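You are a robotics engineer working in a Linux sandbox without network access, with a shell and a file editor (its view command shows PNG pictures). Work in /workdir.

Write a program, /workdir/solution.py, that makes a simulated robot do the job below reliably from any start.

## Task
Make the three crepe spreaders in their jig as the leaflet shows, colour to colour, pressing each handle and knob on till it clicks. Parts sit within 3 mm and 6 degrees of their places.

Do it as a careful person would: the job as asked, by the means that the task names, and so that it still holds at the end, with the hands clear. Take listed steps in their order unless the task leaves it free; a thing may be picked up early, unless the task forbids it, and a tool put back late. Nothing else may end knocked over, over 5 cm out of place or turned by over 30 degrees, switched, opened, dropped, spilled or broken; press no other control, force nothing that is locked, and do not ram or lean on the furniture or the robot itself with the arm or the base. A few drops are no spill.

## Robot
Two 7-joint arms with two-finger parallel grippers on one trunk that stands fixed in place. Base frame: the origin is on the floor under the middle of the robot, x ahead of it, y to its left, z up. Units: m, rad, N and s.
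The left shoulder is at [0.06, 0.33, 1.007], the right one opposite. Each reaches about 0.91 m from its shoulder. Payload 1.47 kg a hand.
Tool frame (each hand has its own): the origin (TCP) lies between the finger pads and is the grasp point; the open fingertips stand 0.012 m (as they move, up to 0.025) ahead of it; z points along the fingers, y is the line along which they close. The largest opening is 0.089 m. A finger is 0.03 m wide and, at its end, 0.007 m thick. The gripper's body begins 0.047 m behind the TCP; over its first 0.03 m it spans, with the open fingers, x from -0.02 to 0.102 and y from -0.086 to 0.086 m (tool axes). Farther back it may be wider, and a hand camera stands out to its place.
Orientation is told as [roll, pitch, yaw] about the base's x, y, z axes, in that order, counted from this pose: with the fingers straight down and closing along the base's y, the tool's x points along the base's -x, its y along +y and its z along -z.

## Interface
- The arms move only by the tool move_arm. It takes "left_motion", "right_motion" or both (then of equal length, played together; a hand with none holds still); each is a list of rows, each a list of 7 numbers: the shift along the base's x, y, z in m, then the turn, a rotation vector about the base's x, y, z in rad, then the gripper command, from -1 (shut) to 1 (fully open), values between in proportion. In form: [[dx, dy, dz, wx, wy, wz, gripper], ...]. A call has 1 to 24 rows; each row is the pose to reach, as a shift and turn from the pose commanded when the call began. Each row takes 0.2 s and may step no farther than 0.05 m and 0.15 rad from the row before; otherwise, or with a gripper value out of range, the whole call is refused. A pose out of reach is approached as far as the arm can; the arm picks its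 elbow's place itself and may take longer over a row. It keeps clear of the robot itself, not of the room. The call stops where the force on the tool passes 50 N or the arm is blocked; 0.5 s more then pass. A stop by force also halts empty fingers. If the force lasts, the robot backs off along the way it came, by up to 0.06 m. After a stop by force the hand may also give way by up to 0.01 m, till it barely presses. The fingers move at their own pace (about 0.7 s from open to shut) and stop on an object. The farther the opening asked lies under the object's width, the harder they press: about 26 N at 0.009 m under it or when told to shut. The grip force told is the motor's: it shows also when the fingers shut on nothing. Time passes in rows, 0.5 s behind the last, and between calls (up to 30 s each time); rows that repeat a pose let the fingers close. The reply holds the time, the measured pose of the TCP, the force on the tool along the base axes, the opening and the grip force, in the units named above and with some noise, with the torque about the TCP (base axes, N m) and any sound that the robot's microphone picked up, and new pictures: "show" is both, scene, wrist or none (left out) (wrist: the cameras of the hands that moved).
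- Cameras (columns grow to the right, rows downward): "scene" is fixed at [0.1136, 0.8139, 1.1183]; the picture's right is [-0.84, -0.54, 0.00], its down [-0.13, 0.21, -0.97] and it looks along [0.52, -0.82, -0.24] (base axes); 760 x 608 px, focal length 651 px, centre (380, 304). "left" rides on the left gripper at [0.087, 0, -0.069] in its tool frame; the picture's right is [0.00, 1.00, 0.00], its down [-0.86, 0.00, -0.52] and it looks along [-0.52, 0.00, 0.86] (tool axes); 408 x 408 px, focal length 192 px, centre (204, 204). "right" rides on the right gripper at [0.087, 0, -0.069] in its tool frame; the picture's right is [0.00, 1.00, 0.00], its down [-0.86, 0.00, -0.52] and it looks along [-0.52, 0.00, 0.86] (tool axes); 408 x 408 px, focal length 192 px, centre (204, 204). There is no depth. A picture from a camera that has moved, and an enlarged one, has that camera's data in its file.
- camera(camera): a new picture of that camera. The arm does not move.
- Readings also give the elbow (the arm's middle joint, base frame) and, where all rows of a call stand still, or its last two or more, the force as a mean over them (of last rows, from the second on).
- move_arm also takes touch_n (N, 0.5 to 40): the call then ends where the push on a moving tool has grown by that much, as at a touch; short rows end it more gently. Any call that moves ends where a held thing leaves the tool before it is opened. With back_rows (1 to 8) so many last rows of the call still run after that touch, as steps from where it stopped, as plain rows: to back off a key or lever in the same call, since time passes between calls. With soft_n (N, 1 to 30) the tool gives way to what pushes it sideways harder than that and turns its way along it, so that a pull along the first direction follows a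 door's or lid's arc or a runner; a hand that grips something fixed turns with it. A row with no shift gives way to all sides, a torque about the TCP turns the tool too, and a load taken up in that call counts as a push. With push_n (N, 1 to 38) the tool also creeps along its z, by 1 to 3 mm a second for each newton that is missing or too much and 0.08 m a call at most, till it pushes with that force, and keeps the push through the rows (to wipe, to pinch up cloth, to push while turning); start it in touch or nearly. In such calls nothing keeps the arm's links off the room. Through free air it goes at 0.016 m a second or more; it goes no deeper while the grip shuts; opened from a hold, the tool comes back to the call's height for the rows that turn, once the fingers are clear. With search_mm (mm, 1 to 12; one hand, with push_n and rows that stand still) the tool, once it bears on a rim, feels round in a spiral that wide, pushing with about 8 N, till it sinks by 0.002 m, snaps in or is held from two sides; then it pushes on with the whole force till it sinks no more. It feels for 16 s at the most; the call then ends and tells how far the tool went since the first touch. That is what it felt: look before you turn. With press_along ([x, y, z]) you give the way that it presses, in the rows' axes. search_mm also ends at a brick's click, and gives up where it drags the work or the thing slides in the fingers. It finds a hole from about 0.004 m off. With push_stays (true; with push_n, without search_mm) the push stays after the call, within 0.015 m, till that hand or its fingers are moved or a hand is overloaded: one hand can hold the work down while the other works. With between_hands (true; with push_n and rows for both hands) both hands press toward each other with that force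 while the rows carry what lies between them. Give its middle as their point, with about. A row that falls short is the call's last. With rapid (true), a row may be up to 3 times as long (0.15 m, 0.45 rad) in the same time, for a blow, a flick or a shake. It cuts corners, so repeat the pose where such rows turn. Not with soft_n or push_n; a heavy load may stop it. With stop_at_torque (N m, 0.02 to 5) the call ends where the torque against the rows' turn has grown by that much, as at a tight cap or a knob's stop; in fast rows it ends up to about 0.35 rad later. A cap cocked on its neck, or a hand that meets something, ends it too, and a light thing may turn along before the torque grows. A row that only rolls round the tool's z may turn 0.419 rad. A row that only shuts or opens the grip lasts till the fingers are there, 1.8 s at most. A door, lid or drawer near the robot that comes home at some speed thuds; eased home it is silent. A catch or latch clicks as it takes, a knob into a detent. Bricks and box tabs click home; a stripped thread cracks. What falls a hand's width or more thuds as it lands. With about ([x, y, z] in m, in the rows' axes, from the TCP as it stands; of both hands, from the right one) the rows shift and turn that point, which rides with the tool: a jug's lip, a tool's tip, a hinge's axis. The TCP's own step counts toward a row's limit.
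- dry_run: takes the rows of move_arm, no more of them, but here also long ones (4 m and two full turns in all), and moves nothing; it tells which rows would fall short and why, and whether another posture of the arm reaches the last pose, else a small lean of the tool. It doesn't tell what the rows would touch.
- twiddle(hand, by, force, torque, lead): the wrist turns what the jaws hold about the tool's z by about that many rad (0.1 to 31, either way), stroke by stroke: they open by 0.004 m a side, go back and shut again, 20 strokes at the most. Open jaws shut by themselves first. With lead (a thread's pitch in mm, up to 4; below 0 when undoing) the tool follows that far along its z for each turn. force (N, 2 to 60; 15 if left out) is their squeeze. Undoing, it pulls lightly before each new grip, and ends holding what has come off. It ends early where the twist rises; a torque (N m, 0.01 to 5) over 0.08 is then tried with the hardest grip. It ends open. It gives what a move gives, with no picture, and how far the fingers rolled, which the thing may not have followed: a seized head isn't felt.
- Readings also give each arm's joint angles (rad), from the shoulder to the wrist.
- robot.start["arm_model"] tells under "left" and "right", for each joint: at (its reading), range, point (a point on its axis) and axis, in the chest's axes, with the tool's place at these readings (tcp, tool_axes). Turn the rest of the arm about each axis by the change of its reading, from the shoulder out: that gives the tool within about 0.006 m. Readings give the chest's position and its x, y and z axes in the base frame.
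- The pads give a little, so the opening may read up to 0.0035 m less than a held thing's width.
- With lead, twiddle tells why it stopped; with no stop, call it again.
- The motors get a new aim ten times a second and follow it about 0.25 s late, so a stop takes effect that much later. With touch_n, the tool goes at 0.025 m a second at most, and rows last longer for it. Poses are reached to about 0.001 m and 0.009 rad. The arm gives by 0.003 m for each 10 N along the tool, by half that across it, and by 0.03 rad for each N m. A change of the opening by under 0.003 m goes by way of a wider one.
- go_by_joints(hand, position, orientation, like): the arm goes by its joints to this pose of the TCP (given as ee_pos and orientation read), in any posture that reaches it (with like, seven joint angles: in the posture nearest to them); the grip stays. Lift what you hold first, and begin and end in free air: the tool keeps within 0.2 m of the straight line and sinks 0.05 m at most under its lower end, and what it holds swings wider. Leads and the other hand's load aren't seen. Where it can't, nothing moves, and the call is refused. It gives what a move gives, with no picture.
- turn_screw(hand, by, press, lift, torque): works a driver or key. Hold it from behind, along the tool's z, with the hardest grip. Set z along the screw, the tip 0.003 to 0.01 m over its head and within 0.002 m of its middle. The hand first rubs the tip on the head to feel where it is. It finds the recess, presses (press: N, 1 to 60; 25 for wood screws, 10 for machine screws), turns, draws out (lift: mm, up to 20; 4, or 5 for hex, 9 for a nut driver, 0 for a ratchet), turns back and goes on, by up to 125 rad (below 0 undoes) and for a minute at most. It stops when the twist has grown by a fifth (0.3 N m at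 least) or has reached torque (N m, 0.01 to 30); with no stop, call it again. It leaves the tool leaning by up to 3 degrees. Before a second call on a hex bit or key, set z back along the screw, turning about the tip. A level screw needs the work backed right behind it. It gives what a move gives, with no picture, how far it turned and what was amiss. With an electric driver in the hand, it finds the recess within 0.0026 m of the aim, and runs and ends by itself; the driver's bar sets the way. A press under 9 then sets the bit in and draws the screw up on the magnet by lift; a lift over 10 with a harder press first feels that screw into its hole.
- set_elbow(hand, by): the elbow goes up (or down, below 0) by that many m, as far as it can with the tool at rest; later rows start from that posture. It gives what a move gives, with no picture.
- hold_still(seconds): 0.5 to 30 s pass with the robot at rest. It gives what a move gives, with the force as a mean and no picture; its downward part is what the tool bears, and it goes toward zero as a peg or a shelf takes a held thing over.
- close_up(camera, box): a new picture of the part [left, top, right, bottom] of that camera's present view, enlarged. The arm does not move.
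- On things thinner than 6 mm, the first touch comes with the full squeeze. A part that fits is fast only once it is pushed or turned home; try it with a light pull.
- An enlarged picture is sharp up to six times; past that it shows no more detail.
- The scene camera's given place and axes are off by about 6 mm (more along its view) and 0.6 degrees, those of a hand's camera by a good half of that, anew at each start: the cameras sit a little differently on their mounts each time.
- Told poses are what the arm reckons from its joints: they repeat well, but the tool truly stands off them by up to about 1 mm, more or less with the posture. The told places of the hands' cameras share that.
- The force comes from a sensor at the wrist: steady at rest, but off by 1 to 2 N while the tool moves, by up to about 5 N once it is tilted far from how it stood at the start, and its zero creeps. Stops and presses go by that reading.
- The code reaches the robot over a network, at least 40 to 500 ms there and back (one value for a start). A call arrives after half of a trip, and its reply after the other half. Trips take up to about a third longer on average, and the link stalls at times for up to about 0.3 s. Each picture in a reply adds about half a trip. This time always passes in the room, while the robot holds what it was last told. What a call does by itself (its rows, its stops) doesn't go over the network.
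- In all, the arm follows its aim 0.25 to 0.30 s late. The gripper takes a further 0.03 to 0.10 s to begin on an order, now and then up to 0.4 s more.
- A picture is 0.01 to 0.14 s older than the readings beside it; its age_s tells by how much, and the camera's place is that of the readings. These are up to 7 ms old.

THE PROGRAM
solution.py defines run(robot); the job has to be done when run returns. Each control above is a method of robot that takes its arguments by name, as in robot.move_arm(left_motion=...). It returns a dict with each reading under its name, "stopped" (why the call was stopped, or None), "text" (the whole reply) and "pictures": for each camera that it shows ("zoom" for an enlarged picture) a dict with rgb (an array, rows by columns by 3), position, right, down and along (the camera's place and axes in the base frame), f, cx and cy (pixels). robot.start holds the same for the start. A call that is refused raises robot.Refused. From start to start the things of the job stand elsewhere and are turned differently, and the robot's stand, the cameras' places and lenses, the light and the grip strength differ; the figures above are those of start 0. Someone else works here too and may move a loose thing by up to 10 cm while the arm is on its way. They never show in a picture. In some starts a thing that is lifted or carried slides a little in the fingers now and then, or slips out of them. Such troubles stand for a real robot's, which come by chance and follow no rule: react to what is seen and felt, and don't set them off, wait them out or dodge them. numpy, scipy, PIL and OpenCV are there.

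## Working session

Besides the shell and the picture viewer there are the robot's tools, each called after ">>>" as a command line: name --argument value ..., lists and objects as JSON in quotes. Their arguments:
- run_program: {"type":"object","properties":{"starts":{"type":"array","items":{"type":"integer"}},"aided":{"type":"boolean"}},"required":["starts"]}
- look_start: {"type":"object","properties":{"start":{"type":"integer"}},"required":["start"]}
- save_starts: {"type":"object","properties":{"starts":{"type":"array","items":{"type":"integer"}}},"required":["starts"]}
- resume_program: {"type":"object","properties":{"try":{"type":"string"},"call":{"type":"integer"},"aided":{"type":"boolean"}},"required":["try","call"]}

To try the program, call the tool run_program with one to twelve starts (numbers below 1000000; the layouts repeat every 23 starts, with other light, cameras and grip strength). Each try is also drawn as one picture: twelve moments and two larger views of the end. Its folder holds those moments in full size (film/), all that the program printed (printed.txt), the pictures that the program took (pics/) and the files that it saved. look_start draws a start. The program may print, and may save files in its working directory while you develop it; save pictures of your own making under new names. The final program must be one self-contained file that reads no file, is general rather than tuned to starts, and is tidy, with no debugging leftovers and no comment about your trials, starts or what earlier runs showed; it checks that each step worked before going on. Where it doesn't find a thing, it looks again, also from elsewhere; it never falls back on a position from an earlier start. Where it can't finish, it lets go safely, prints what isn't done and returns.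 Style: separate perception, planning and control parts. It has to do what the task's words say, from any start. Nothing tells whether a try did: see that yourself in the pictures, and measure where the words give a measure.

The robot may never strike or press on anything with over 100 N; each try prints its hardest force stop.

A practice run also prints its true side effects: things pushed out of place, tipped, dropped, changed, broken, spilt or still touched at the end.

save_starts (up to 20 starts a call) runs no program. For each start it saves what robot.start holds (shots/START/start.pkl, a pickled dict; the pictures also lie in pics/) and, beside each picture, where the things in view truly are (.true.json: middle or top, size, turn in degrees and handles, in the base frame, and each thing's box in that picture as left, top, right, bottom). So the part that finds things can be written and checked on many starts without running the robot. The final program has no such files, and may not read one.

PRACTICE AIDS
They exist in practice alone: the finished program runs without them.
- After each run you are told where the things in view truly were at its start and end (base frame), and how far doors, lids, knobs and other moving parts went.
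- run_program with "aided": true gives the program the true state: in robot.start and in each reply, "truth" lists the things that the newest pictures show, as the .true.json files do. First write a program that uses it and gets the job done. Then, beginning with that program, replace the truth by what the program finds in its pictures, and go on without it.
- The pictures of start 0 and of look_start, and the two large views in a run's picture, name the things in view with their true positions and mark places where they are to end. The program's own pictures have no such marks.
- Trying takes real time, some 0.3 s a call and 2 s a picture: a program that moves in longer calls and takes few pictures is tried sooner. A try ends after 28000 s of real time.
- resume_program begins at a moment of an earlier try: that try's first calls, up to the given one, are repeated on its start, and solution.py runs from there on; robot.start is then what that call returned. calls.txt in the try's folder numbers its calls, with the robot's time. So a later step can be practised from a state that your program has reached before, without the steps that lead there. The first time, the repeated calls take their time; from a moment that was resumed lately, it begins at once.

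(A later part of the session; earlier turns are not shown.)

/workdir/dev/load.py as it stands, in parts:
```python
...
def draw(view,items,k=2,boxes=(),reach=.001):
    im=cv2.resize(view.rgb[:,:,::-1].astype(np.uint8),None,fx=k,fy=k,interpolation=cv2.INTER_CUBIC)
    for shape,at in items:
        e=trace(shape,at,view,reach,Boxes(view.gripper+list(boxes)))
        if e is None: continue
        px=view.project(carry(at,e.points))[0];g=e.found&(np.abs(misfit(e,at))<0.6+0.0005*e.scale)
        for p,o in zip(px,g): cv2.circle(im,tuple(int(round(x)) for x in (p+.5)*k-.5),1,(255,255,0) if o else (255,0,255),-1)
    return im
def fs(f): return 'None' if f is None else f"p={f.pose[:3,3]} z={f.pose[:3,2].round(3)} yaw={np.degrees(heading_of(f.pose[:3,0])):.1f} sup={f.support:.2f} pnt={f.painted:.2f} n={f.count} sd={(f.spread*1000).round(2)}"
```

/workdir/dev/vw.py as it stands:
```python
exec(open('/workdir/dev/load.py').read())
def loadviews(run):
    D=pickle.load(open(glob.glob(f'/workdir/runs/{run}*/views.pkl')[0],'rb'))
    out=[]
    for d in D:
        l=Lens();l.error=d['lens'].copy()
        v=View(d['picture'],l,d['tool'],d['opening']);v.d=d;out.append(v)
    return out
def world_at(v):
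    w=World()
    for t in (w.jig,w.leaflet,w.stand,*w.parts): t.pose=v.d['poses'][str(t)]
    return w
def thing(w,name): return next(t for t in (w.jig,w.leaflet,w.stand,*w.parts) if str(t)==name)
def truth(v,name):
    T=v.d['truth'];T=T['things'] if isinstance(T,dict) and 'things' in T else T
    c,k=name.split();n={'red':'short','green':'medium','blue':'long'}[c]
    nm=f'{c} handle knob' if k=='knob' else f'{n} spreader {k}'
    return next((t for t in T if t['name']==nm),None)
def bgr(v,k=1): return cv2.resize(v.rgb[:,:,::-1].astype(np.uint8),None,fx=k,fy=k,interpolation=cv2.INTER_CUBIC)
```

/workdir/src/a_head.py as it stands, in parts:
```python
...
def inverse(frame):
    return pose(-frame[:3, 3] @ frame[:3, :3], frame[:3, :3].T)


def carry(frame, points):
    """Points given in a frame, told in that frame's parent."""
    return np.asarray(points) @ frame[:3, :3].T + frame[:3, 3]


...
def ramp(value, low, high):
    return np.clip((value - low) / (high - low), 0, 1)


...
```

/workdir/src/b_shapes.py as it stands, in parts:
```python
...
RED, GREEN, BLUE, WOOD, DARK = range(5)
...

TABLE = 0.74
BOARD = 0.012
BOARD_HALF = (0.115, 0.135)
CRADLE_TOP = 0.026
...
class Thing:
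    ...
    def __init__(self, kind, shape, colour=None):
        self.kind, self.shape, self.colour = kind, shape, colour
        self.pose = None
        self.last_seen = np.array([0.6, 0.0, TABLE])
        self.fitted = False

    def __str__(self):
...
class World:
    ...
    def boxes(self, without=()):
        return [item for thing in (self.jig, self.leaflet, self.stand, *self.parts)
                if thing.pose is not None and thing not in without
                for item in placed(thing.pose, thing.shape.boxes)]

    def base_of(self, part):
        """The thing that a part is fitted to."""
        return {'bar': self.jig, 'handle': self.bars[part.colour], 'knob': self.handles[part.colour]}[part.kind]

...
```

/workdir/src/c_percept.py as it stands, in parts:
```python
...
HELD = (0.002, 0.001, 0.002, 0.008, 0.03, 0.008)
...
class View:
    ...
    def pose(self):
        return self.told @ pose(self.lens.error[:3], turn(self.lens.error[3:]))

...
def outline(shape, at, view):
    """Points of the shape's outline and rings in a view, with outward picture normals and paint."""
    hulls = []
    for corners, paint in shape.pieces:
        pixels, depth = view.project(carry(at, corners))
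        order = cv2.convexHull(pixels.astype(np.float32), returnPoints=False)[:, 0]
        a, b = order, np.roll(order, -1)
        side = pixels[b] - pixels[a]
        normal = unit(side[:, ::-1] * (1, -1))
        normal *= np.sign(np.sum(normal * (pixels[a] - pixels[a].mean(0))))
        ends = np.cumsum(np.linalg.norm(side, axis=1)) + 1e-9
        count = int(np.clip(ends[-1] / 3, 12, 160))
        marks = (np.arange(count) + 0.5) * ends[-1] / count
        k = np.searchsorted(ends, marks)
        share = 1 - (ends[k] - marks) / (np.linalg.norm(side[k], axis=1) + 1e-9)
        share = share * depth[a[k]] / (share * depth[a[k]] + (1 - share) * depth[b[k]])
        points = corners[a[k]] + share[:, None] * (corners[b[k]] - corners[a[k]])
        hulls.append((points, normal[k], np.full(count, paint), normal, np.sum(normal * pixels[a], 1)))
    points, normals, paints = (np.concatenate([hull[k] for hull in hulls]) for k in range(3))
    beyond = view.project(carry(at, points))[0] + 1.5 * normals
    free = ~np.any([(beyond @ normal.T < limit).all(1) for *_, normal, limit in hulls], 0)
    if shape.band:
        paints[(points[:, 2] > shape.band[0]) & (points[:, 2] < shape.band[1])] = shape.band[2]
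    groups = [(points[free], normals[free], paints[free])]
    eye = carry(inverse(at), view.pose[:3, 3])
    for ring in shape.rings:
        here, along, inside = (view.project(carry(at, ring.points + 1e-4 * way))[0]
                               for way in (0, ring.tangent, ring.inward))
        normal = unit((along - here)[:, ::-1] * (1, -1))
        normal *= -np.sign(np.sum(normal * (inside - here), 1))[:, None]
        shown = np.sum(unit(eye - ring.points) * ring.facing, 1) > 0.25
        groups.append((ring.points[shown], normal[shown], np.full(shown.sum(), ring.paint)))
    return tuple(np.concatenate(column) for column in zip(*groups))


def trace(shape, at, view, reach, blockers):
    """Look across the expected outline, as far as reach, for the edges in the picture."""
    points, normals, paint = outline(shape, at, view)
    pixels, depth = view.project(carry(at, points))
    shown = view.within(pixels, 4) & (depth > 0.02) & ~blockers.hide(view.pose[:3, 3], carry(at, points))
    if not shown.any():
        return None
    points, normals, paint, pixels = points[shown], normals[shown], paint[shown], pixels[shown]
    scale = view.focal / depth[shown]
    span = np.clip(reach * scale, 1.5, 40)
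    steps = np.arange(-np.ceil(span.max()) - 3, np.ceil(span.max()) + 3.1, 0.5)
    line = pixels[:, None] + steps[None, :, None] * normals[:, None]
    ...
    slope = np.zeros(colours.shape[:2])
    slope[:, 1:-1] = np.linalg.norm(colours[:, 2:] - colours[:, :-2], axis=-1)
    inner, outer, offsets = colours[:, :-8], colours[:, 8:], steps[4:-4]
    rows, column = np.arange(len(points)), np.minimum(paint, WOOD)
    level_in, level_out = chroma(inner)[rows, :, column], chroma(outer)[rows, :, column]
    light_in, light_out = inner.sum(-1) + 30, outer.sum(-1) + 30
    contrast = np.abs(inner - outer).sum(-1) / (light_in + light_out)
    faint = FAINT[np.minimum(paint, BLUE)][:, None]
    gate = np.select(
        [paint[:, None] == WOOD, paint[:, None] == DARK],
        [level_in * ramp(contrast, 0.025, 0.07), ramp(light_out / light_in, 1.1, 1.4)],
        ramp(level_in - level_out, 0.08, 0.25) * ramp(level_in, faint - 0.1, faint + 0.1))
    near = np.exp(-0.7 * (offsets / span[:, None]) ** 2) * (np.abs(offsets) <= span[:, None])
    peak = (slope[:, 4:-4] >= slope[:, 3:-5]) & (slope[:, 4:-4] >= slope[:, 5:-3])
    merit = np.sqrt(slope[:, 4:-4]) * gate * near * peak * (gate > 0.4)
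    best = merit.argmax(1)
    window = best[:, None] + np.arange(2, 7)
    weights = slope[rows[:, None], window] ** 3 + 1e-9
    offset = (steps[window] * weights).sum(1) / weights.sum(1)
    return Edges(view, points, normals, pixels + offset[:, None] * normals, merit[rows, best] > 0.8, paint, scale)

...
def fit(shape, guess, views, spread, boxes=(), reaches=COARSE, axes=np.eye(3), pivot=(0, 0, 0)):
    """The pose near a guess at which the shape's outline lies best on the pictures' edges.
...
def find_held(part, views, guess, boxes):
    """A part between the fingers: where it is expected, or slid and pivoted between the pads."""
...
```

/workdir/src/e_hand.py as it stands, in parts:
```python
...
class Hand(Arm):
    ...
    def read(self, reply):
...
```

View /tmp/o.png

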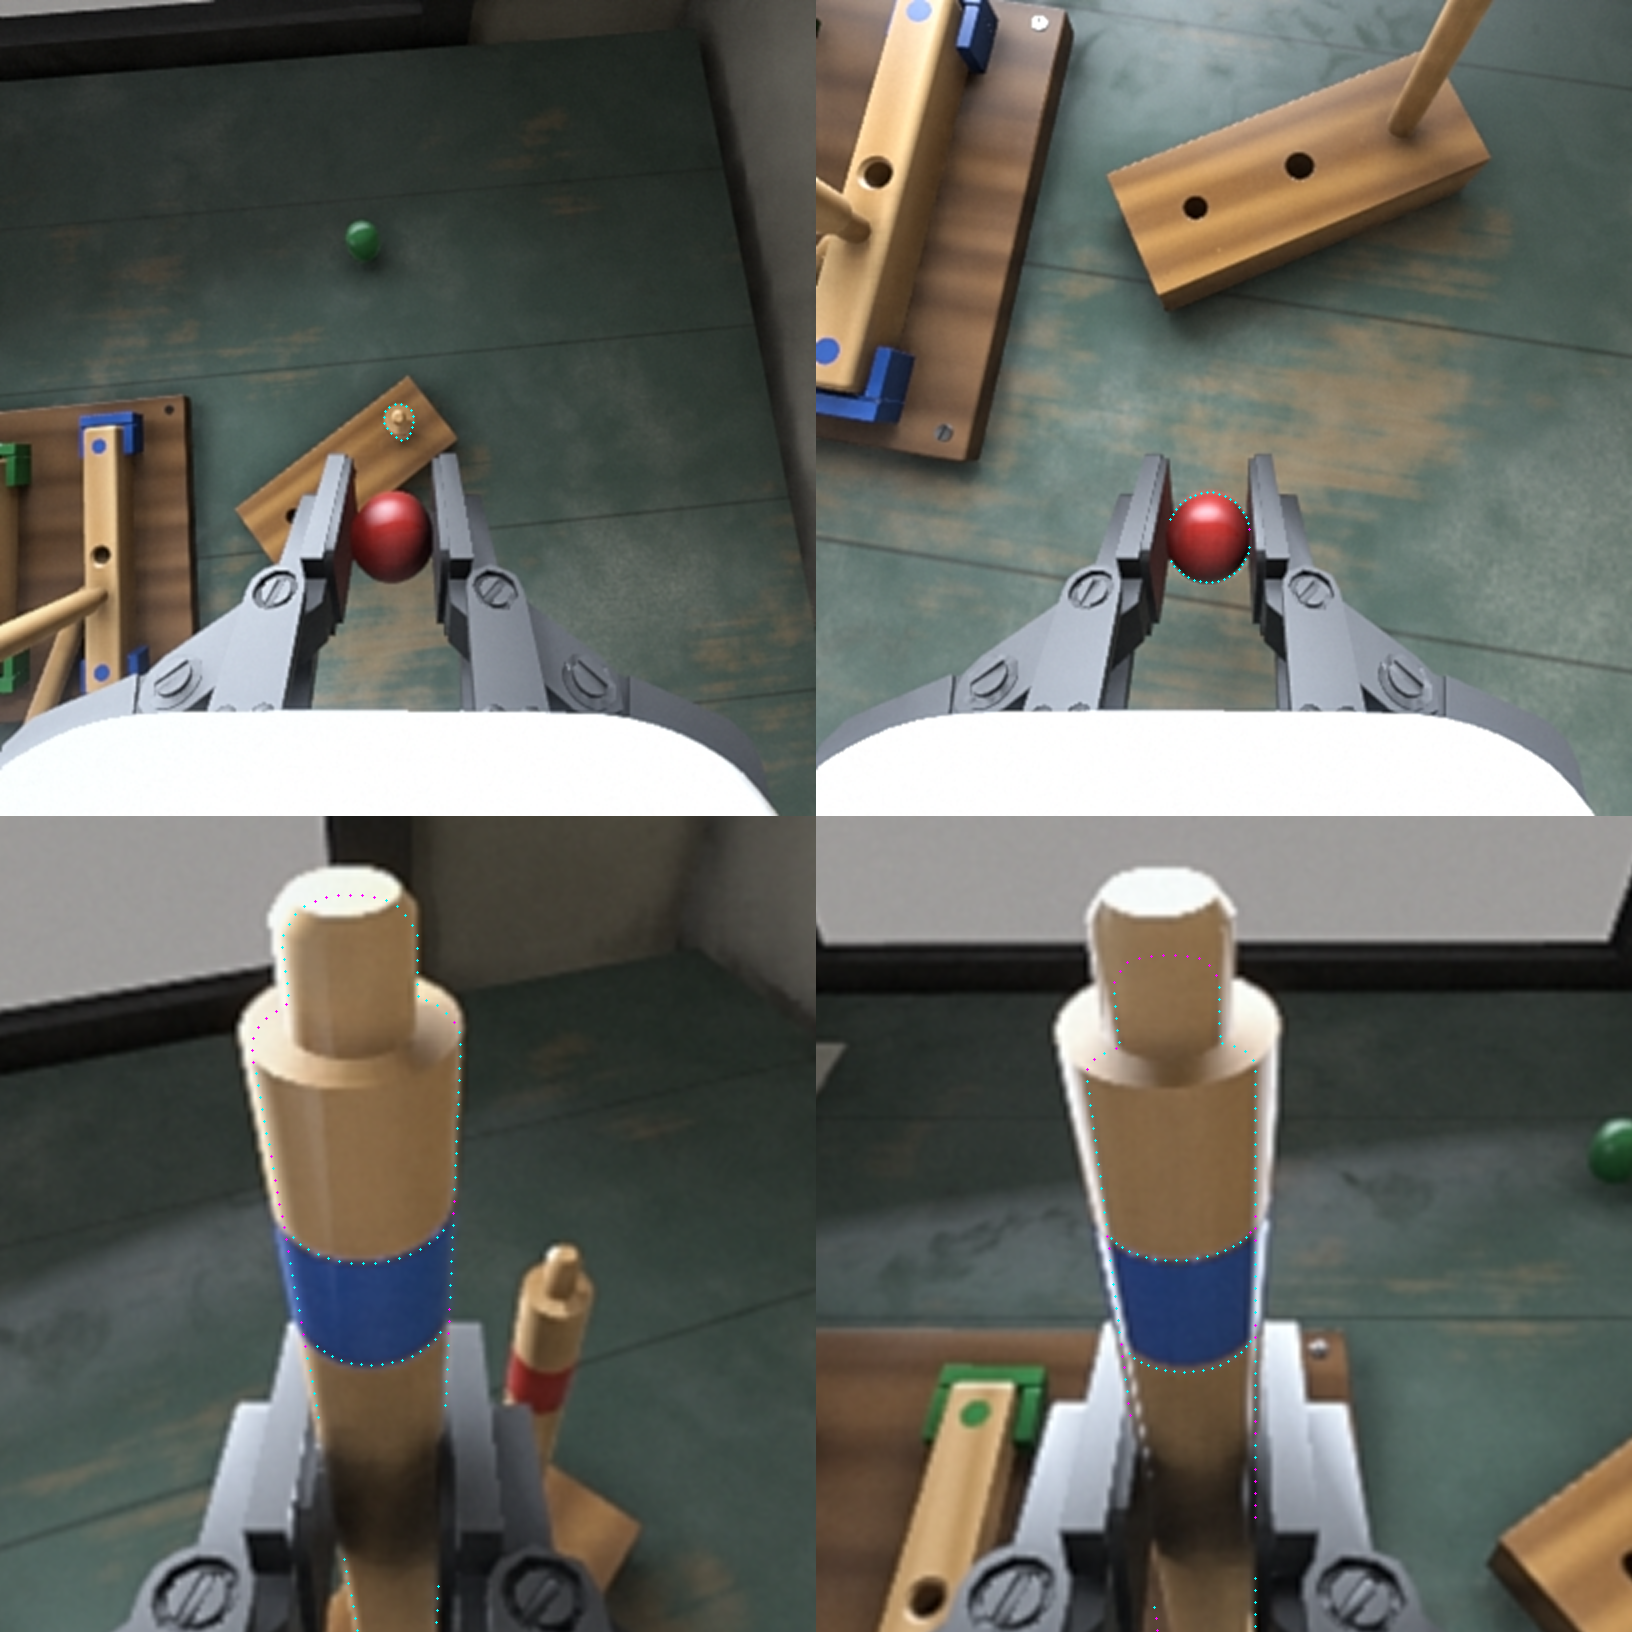

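```bash
cd /workdir && python3 - <<'EOF'
import re
def sub(path, old, new, count=1):
    s=open(path).read()
    assert old in s, (path, old)
    open(path,'w').write(s.replace(old,new,count))
B='src/b_shapes.py';C='src/c_percept.py';D='src/d_plan.py';E='src/e_hand.py'
sub(B,"TABLE = 0.74\n","TABLE = 0.74\nBENCH_HALF = (0.4, 0.6)\n")
sub(B,"        self.fitted = False\n","        self.fitted = self.clicked = False\n")
sub(B,"""    def base_of(self, part):""",'''    def bench(self):
        """The low and high corners of the bench's top; the jig is screwed to its middle."""
        middle = self.jig.pose[:2, 3]
        return middle - BENCH_HALF, middle + BENCH_HALF

    def walls(self):
        """The walls along the bench's right and far sides."""
        (_, right), (far, _) = self.bench()
        return [box((-1, right - 1, 0), (2, right, 2)), box((far, -2, 0), (far + 1, 2, 2))]

    def base_of(self, part):''')

# perception: glare counts as paint, more points on small outlines
sub(C,"count = int(np.clip(ends[-1] / 3, 12, 160))","count = int(np.clip(ends[-1] / 3, 18, 160))")
sub(C,"""    gate = np.select(
        [paint[:, None] == WOOD, paint[:, None] == DARK],
        [level_in * ramp(contrast, 0.025, 0.07), ramp(light_out / light_in, 1.1, 1.4)],
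        ramp(level_in - level_out, 0.08, 0.25) * ramp(level_in, faint - 0.1, faint + 0.1))
""","""    glare = ramp(inner.min(-1), 130, 180) * ramp(light_in / light_out, 1.1, 1.3)
    gate = np.select(
        [paint[:, None] == WOOD, paint[:, None] == DARK],
        [np.maximum(level_in * ramp(contrast, 0.025, 0.07), glare), ramp(light_out / light_in, 1.1, 1.4)],
        ramp(level_in - level_out, 0.08, 0.25) * ramp(level_in, faint - 0.1, faint + 0.1))
""")
EOF
export OMP_NUM_THREADS=1 OPENBLAS_NUM_THREADS=1; cat > dev/held.py <<'EOF'
exec(open('/workdir/dev/vw.py').read())
for run in sys.argv[1:]:
    V=loadviews(run)
    for i,v in enumerate(V):
        if v.d['part']=='None' or v.focal>250: continue
        w=world_at(v);p=thing(w,v.d['part']);t=truth(v,v.d['part'])
        if t is None: continue
        g=v.tool@v.d['hold']
        f=find_held(p,[v],g,w.boxes([p]))
        e=lambda at:((carry(at,p.middle)-t['centre'])*1000).round(1)
        print(run,i,p,'guess',e(g),'fit',f and (e(f.pose),f.pose[:3,2].round(3),round(f.support,2),round(f.painted,2),f.count),'tilt',t['tilt'])
EOF
python3 dev/held.py 007 | sed 's/np.float64//g;s/array//g'
```

```text
007 11 red bar guess [-0.6  0.9  0.4] fit (([ 0.6,  1.2, -0.1]), ([-0.004,  0.008,  1.   ]), (1.0), (0.96), 172) tilt 0
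007 12 red bar guess [ 0.7 -1.3 -0.8] fit (([ 0.4,  0.7, -0.4]), ([-0.   ,  0.004,  1.   ]), (0.99), (0.96), 170) tilt 1
007 13 red bar guess [ 0.2  0.8 -0.8] fit (([ 0.4,  0.9, -1.1]), ([ 0.009, -0.004,  1.   ]), (0.98), (0.96), 173) tilt 0
007 16 green bar guess [ 0.5  0.5 -0.1] fit (([ 0.3,  0.2, -0.1]), ([-0.001,  0.003,  1.   ]), (1.0), (0.92), 114) tilt 0
007 17 green bar guess [1.  0.2 0.5] fit (([ 0.3,  0.9, -0.1]), ([ 0.001, -0.005,  1.   ]), (1.0), (0.92), 119) tilt 0
007 18 green bar guess [-0.  0. -1.] fit (([-0.1,  0.6, -1. ]), ([-0.002,  0.005,  1.   ]), (0.97), (0.92), 128) tilt 1
007 21 blue bar guess [-0.3 -0.1 -0.5] fit (([0. , 0. , 0.3]), ([0.01 , 0.009, 1.   ]), (0.99), (0.92), 136) tilt 0
007 22 blue bar guess [-0.1  0.1  0.9] fit (([ 0. , -0.2,  0.3]), ([ 0.014, -0.001,  1.   ]), (0.99), (0.92), 136) tilt 1
007 23 blue bar guess [ 0.2 -0.4 -0.2] fit (([0.3, 0. , 0.3]), ([0.011, 0.   , 1.   ]), (0.99), (0.92), 134) tilt 1
007 26 green handle guess [-0.8  0.2  0.1] fit (([-1.2,  0.3, -0.2]), ([-0.001, -0.002,  1.   ]), (0.88), (0.84), 100) tilt 0
007 27 green handle guess [-0.9  0.7  0.1] fit (([-0.6,  0.2, -0.3]), ([0.008, 0.002, 1.   ]), (0.9), (0.79), 101) tilt 0
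007 28 green handle guess [-0.1 -0.  -0.3] fit (([-0.1,  0. , -0.6]), ([ 0.014, -0.001,  1.   ]), (0.86), (0.76), 97) tilt 0
007 30 green handle guess [-0.8  0.  -1.3] fit (([-1.1, -0.2, -0.9]), ([ 0.021, -0.012,  1.   ]), (0.86), (0.76), 101) tilt 1
007 32 green handle guess [-0.2  0.4 -0.9] fit (([-0.4,  0.9, -0.4]), ([ 0.014, -0.009,  1.   ]), (0.84), (0.77), 102) tilt 0
007 34 green handle guess [-0.3  0.8 -0.8] fit (([-0.8,  0.8, -0.9]), ([ 0.015, -0.008,  1.   ]), (0.87), (0.78), 109) tilt 0
007 58 blue handle guess [0.1 1.  0.1] fit (([-0.1,  0.5, -0.2]), ([0.003, 0.003, 1.   ]), (0.93), (0.88), 154) tilt 0
007 59 blue handle guess [ 1.5  0.2 -3.8] fit (([ -3.8,   0.6, -11.9]), ([0.209, 0.015, 0.978]), (0.7), (0.87), 114) tilt 1
007 92 red knob guess [ 0.7 -0.2 -0.2] fit (([-0. ,  0.7,  0.2]), ([ 0.001, -0.   ,  1.   ]), (0.97), (0.92), 36) tilt 0
007 93 red knob guess [-0.1  0.3 -0.2] fit (([-0.2,  0.5,  0.2]), ([0.   , 0.005, 1.   ]), (1.0), (0.95), 39) tilt 1
```

```bash
cd /workdir && python3 - <<'EOF'
def sub(path, old, new, count=1):
    s=open(path).read()
    assert old in s, (path, old)
    open(path,'w').write(s.replace(old,new,count))
C='src/c_percept.py'
sub(C,"""    glare = ramp(inner.min(-1), 130, 180) * ramp(light_in / light_out, 1.1, 1.3)
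    gate = np.select(
        [paint[:, None] == WOOD, paint[:, None] == DARK],
        [np.maximum(level_in * ramp(contrast, 0.025, 0.07), glare), ramp(light_out / light_in, 1.1, 1.4)],
        ramp(level_in - level_out, 0.08, 0.25) * ramp(level_in, faint - 0.1, faint + 0.1))
""","""    gate = np.select(
        [paint[:, None] == WOOD, paint[:, None] == DARK],
        [level_in * ramp(contrast, 0.025, 0.07), ramp(light_out / light_in, 1.1, 1.4)],
        ramp(level_in - level_out, 0.08, 0.25) * ramp(level_in, faint - 0.1, faint + 0.1))
    glare = ramp(inner.min(-1), 130, 180) * ramp(light_in / light_out, 1.1, 1.3)
    gate = np.maximum(gate, glare * on_rim[shown, None])
""")
sub(C,"    points, normals, paint = outline(shape, at, view)\n","    points, normals, paint, on_rim = outline(shape, at, view)\n")
sub(C,"    groups = [(points[free], normals[free], paints[free])]","    groups = [(points[free], normals[free], paints[free], free[free])]")
sub(C,"np.full(shown.sum(), ring.paint)))","np.full(shown.sum(), ring.paint), ~shown[shown]))")
sub(C,'''"""Points of the shape's outline and rings in a view, with outward picture normals and paint."""''','''"""Points of the shape's rim and rings in a view: outward picture normals, paint, and which are rim."""''')
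EOF
export OMP_NUM_THREADS=1 OPENBLAS_NUM_THREADS=1; python3 dev/held.py 007 | sed 's/np.float64//g;s/array//g' | tail -10
cat > /tmp/a.py <<'EOF'
exec(open('/workdir/dev/vw.py').read())
V=loadviews('007')
ims=[]
for i in (27,28,58,59):
    v=V[i];w=world_at(v);h=thing(w,v.d['part']);g=v.tool@v.d['hold']
    f=fit(h.shape,g,[v],HELD,w.boxes([h]),axes=v.tool[:3,:3],pivot=carry(inverse(g),carry(v.tool,0.012*Z)));print(fs(f))
    ims.append(draw(v,[(h.shape,f.pose)],k=5)[500:1700,800:1250])
cv2.imwrite('/tmp/o.png',np.hstack(ims))
EOF
python3 /tmp/a.py
```

```text
007 26 green handle guess [-0.8  0.2  0.1] fit (([-1.2,  0.3, -0.2]), ([-0.001, -0.002,  1.   ]), (0.89), (0.86), 101) tilt 0
007 27 green handle guess [-0.9  0.7  0.1] fit (([-0.6,  0.2, -0.3]), ([0.008, 0.002, 1.   ]), (0.9), (0.79), 101) tilt 0
007 28 green handle guess [-0.1 -0.  -0.3] fit (([-0.1,  0. , -0.6]), ([ 0.014, -0.001,  1.   ]), (0.87), (0.76), 98) tilt 0
007 30 green handle guess [-0.8  0.  -1.3] fit (([-1.1, -0.2, -0.9]), ([ 0.02 , -0.012,  1.   ]), (0.86), (0.76), 101) tilt 1
007 32 green handle guess [-0.2  0.4 -0.9] fit (([-0.4,  0.9, -0.4]), ([ 0.013, -0.01 ,  1.   ]), (0.84), (0.77), 101) tilt 0
007 34 green handle guess [-0.3  0.8 -0.8] fit (([-0.8,  0.8, -0.9]), ([ 0.015, -0.008,  1.   ]), (0.87), (0.78), 109) tilt 0
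007 58 blue handle guess [0.1 1.  0.1] fit (([-0.1,  0.5, -0.2]), ([0.003, 0.003, 1.   ]), (0.94), (0.92), 156) tilt 0
007 59 blue handle guess [ 1.5  0.2 -3.8] fit (([ 0.4,  0.6, -0.7]), ([-0.009, -0.002,  1.   ]), (0.85), (0.82), 142) tilt 1
007 92 red knob guess [ 0.7 -0.2 -0.2] fit (([-0. ,  0.7,  0.2]), ([ 0.001, -0.   ,  1.   ]), (0.97), (0.92), 36) tilt 0
007 93 red knob guess [-0.1  0.3 -0.2] fit (([-0.2,  0.5,  0.2]), ([0.   , 0.005, 1.   ]), (1.0), (0.95), 39) tilt 1
p=[ 0.6229 -0.0069  0.8117] z=[0.008 0.002 1.   ] yaw=-0.0 sup=0.90 pnt=0.79 n=101 sd=[0.33 0.15 0.31 7.37 4.06 3.88]
p=[ 0.6389 -0.0249  0.7894] z=[ 0.014 -0.001  1.   ] yaw=-0.0 sup=0.87 pnt=0.76 n=98 sd=[0.33 0.18 0.32 7.42 4.17 4.16]
p=[ 0.6797 -0.2827  0.8018] z=[0.003 0.003 1.   ] yaw=-19.5 sup=0.94 pnt=0.92 n=156 sd=[0.17 0.13 0.23 7.71 2.85 2.8 ]
p=[ 0.6151 -0.1092  0.8153] z=[-0.009 -0.002  1.   ] yaw=0.3 sup=0.85 pnt=0.82 n=142 sd=[0.17 0.12 0.24 7.72 2.96 2.79]
```

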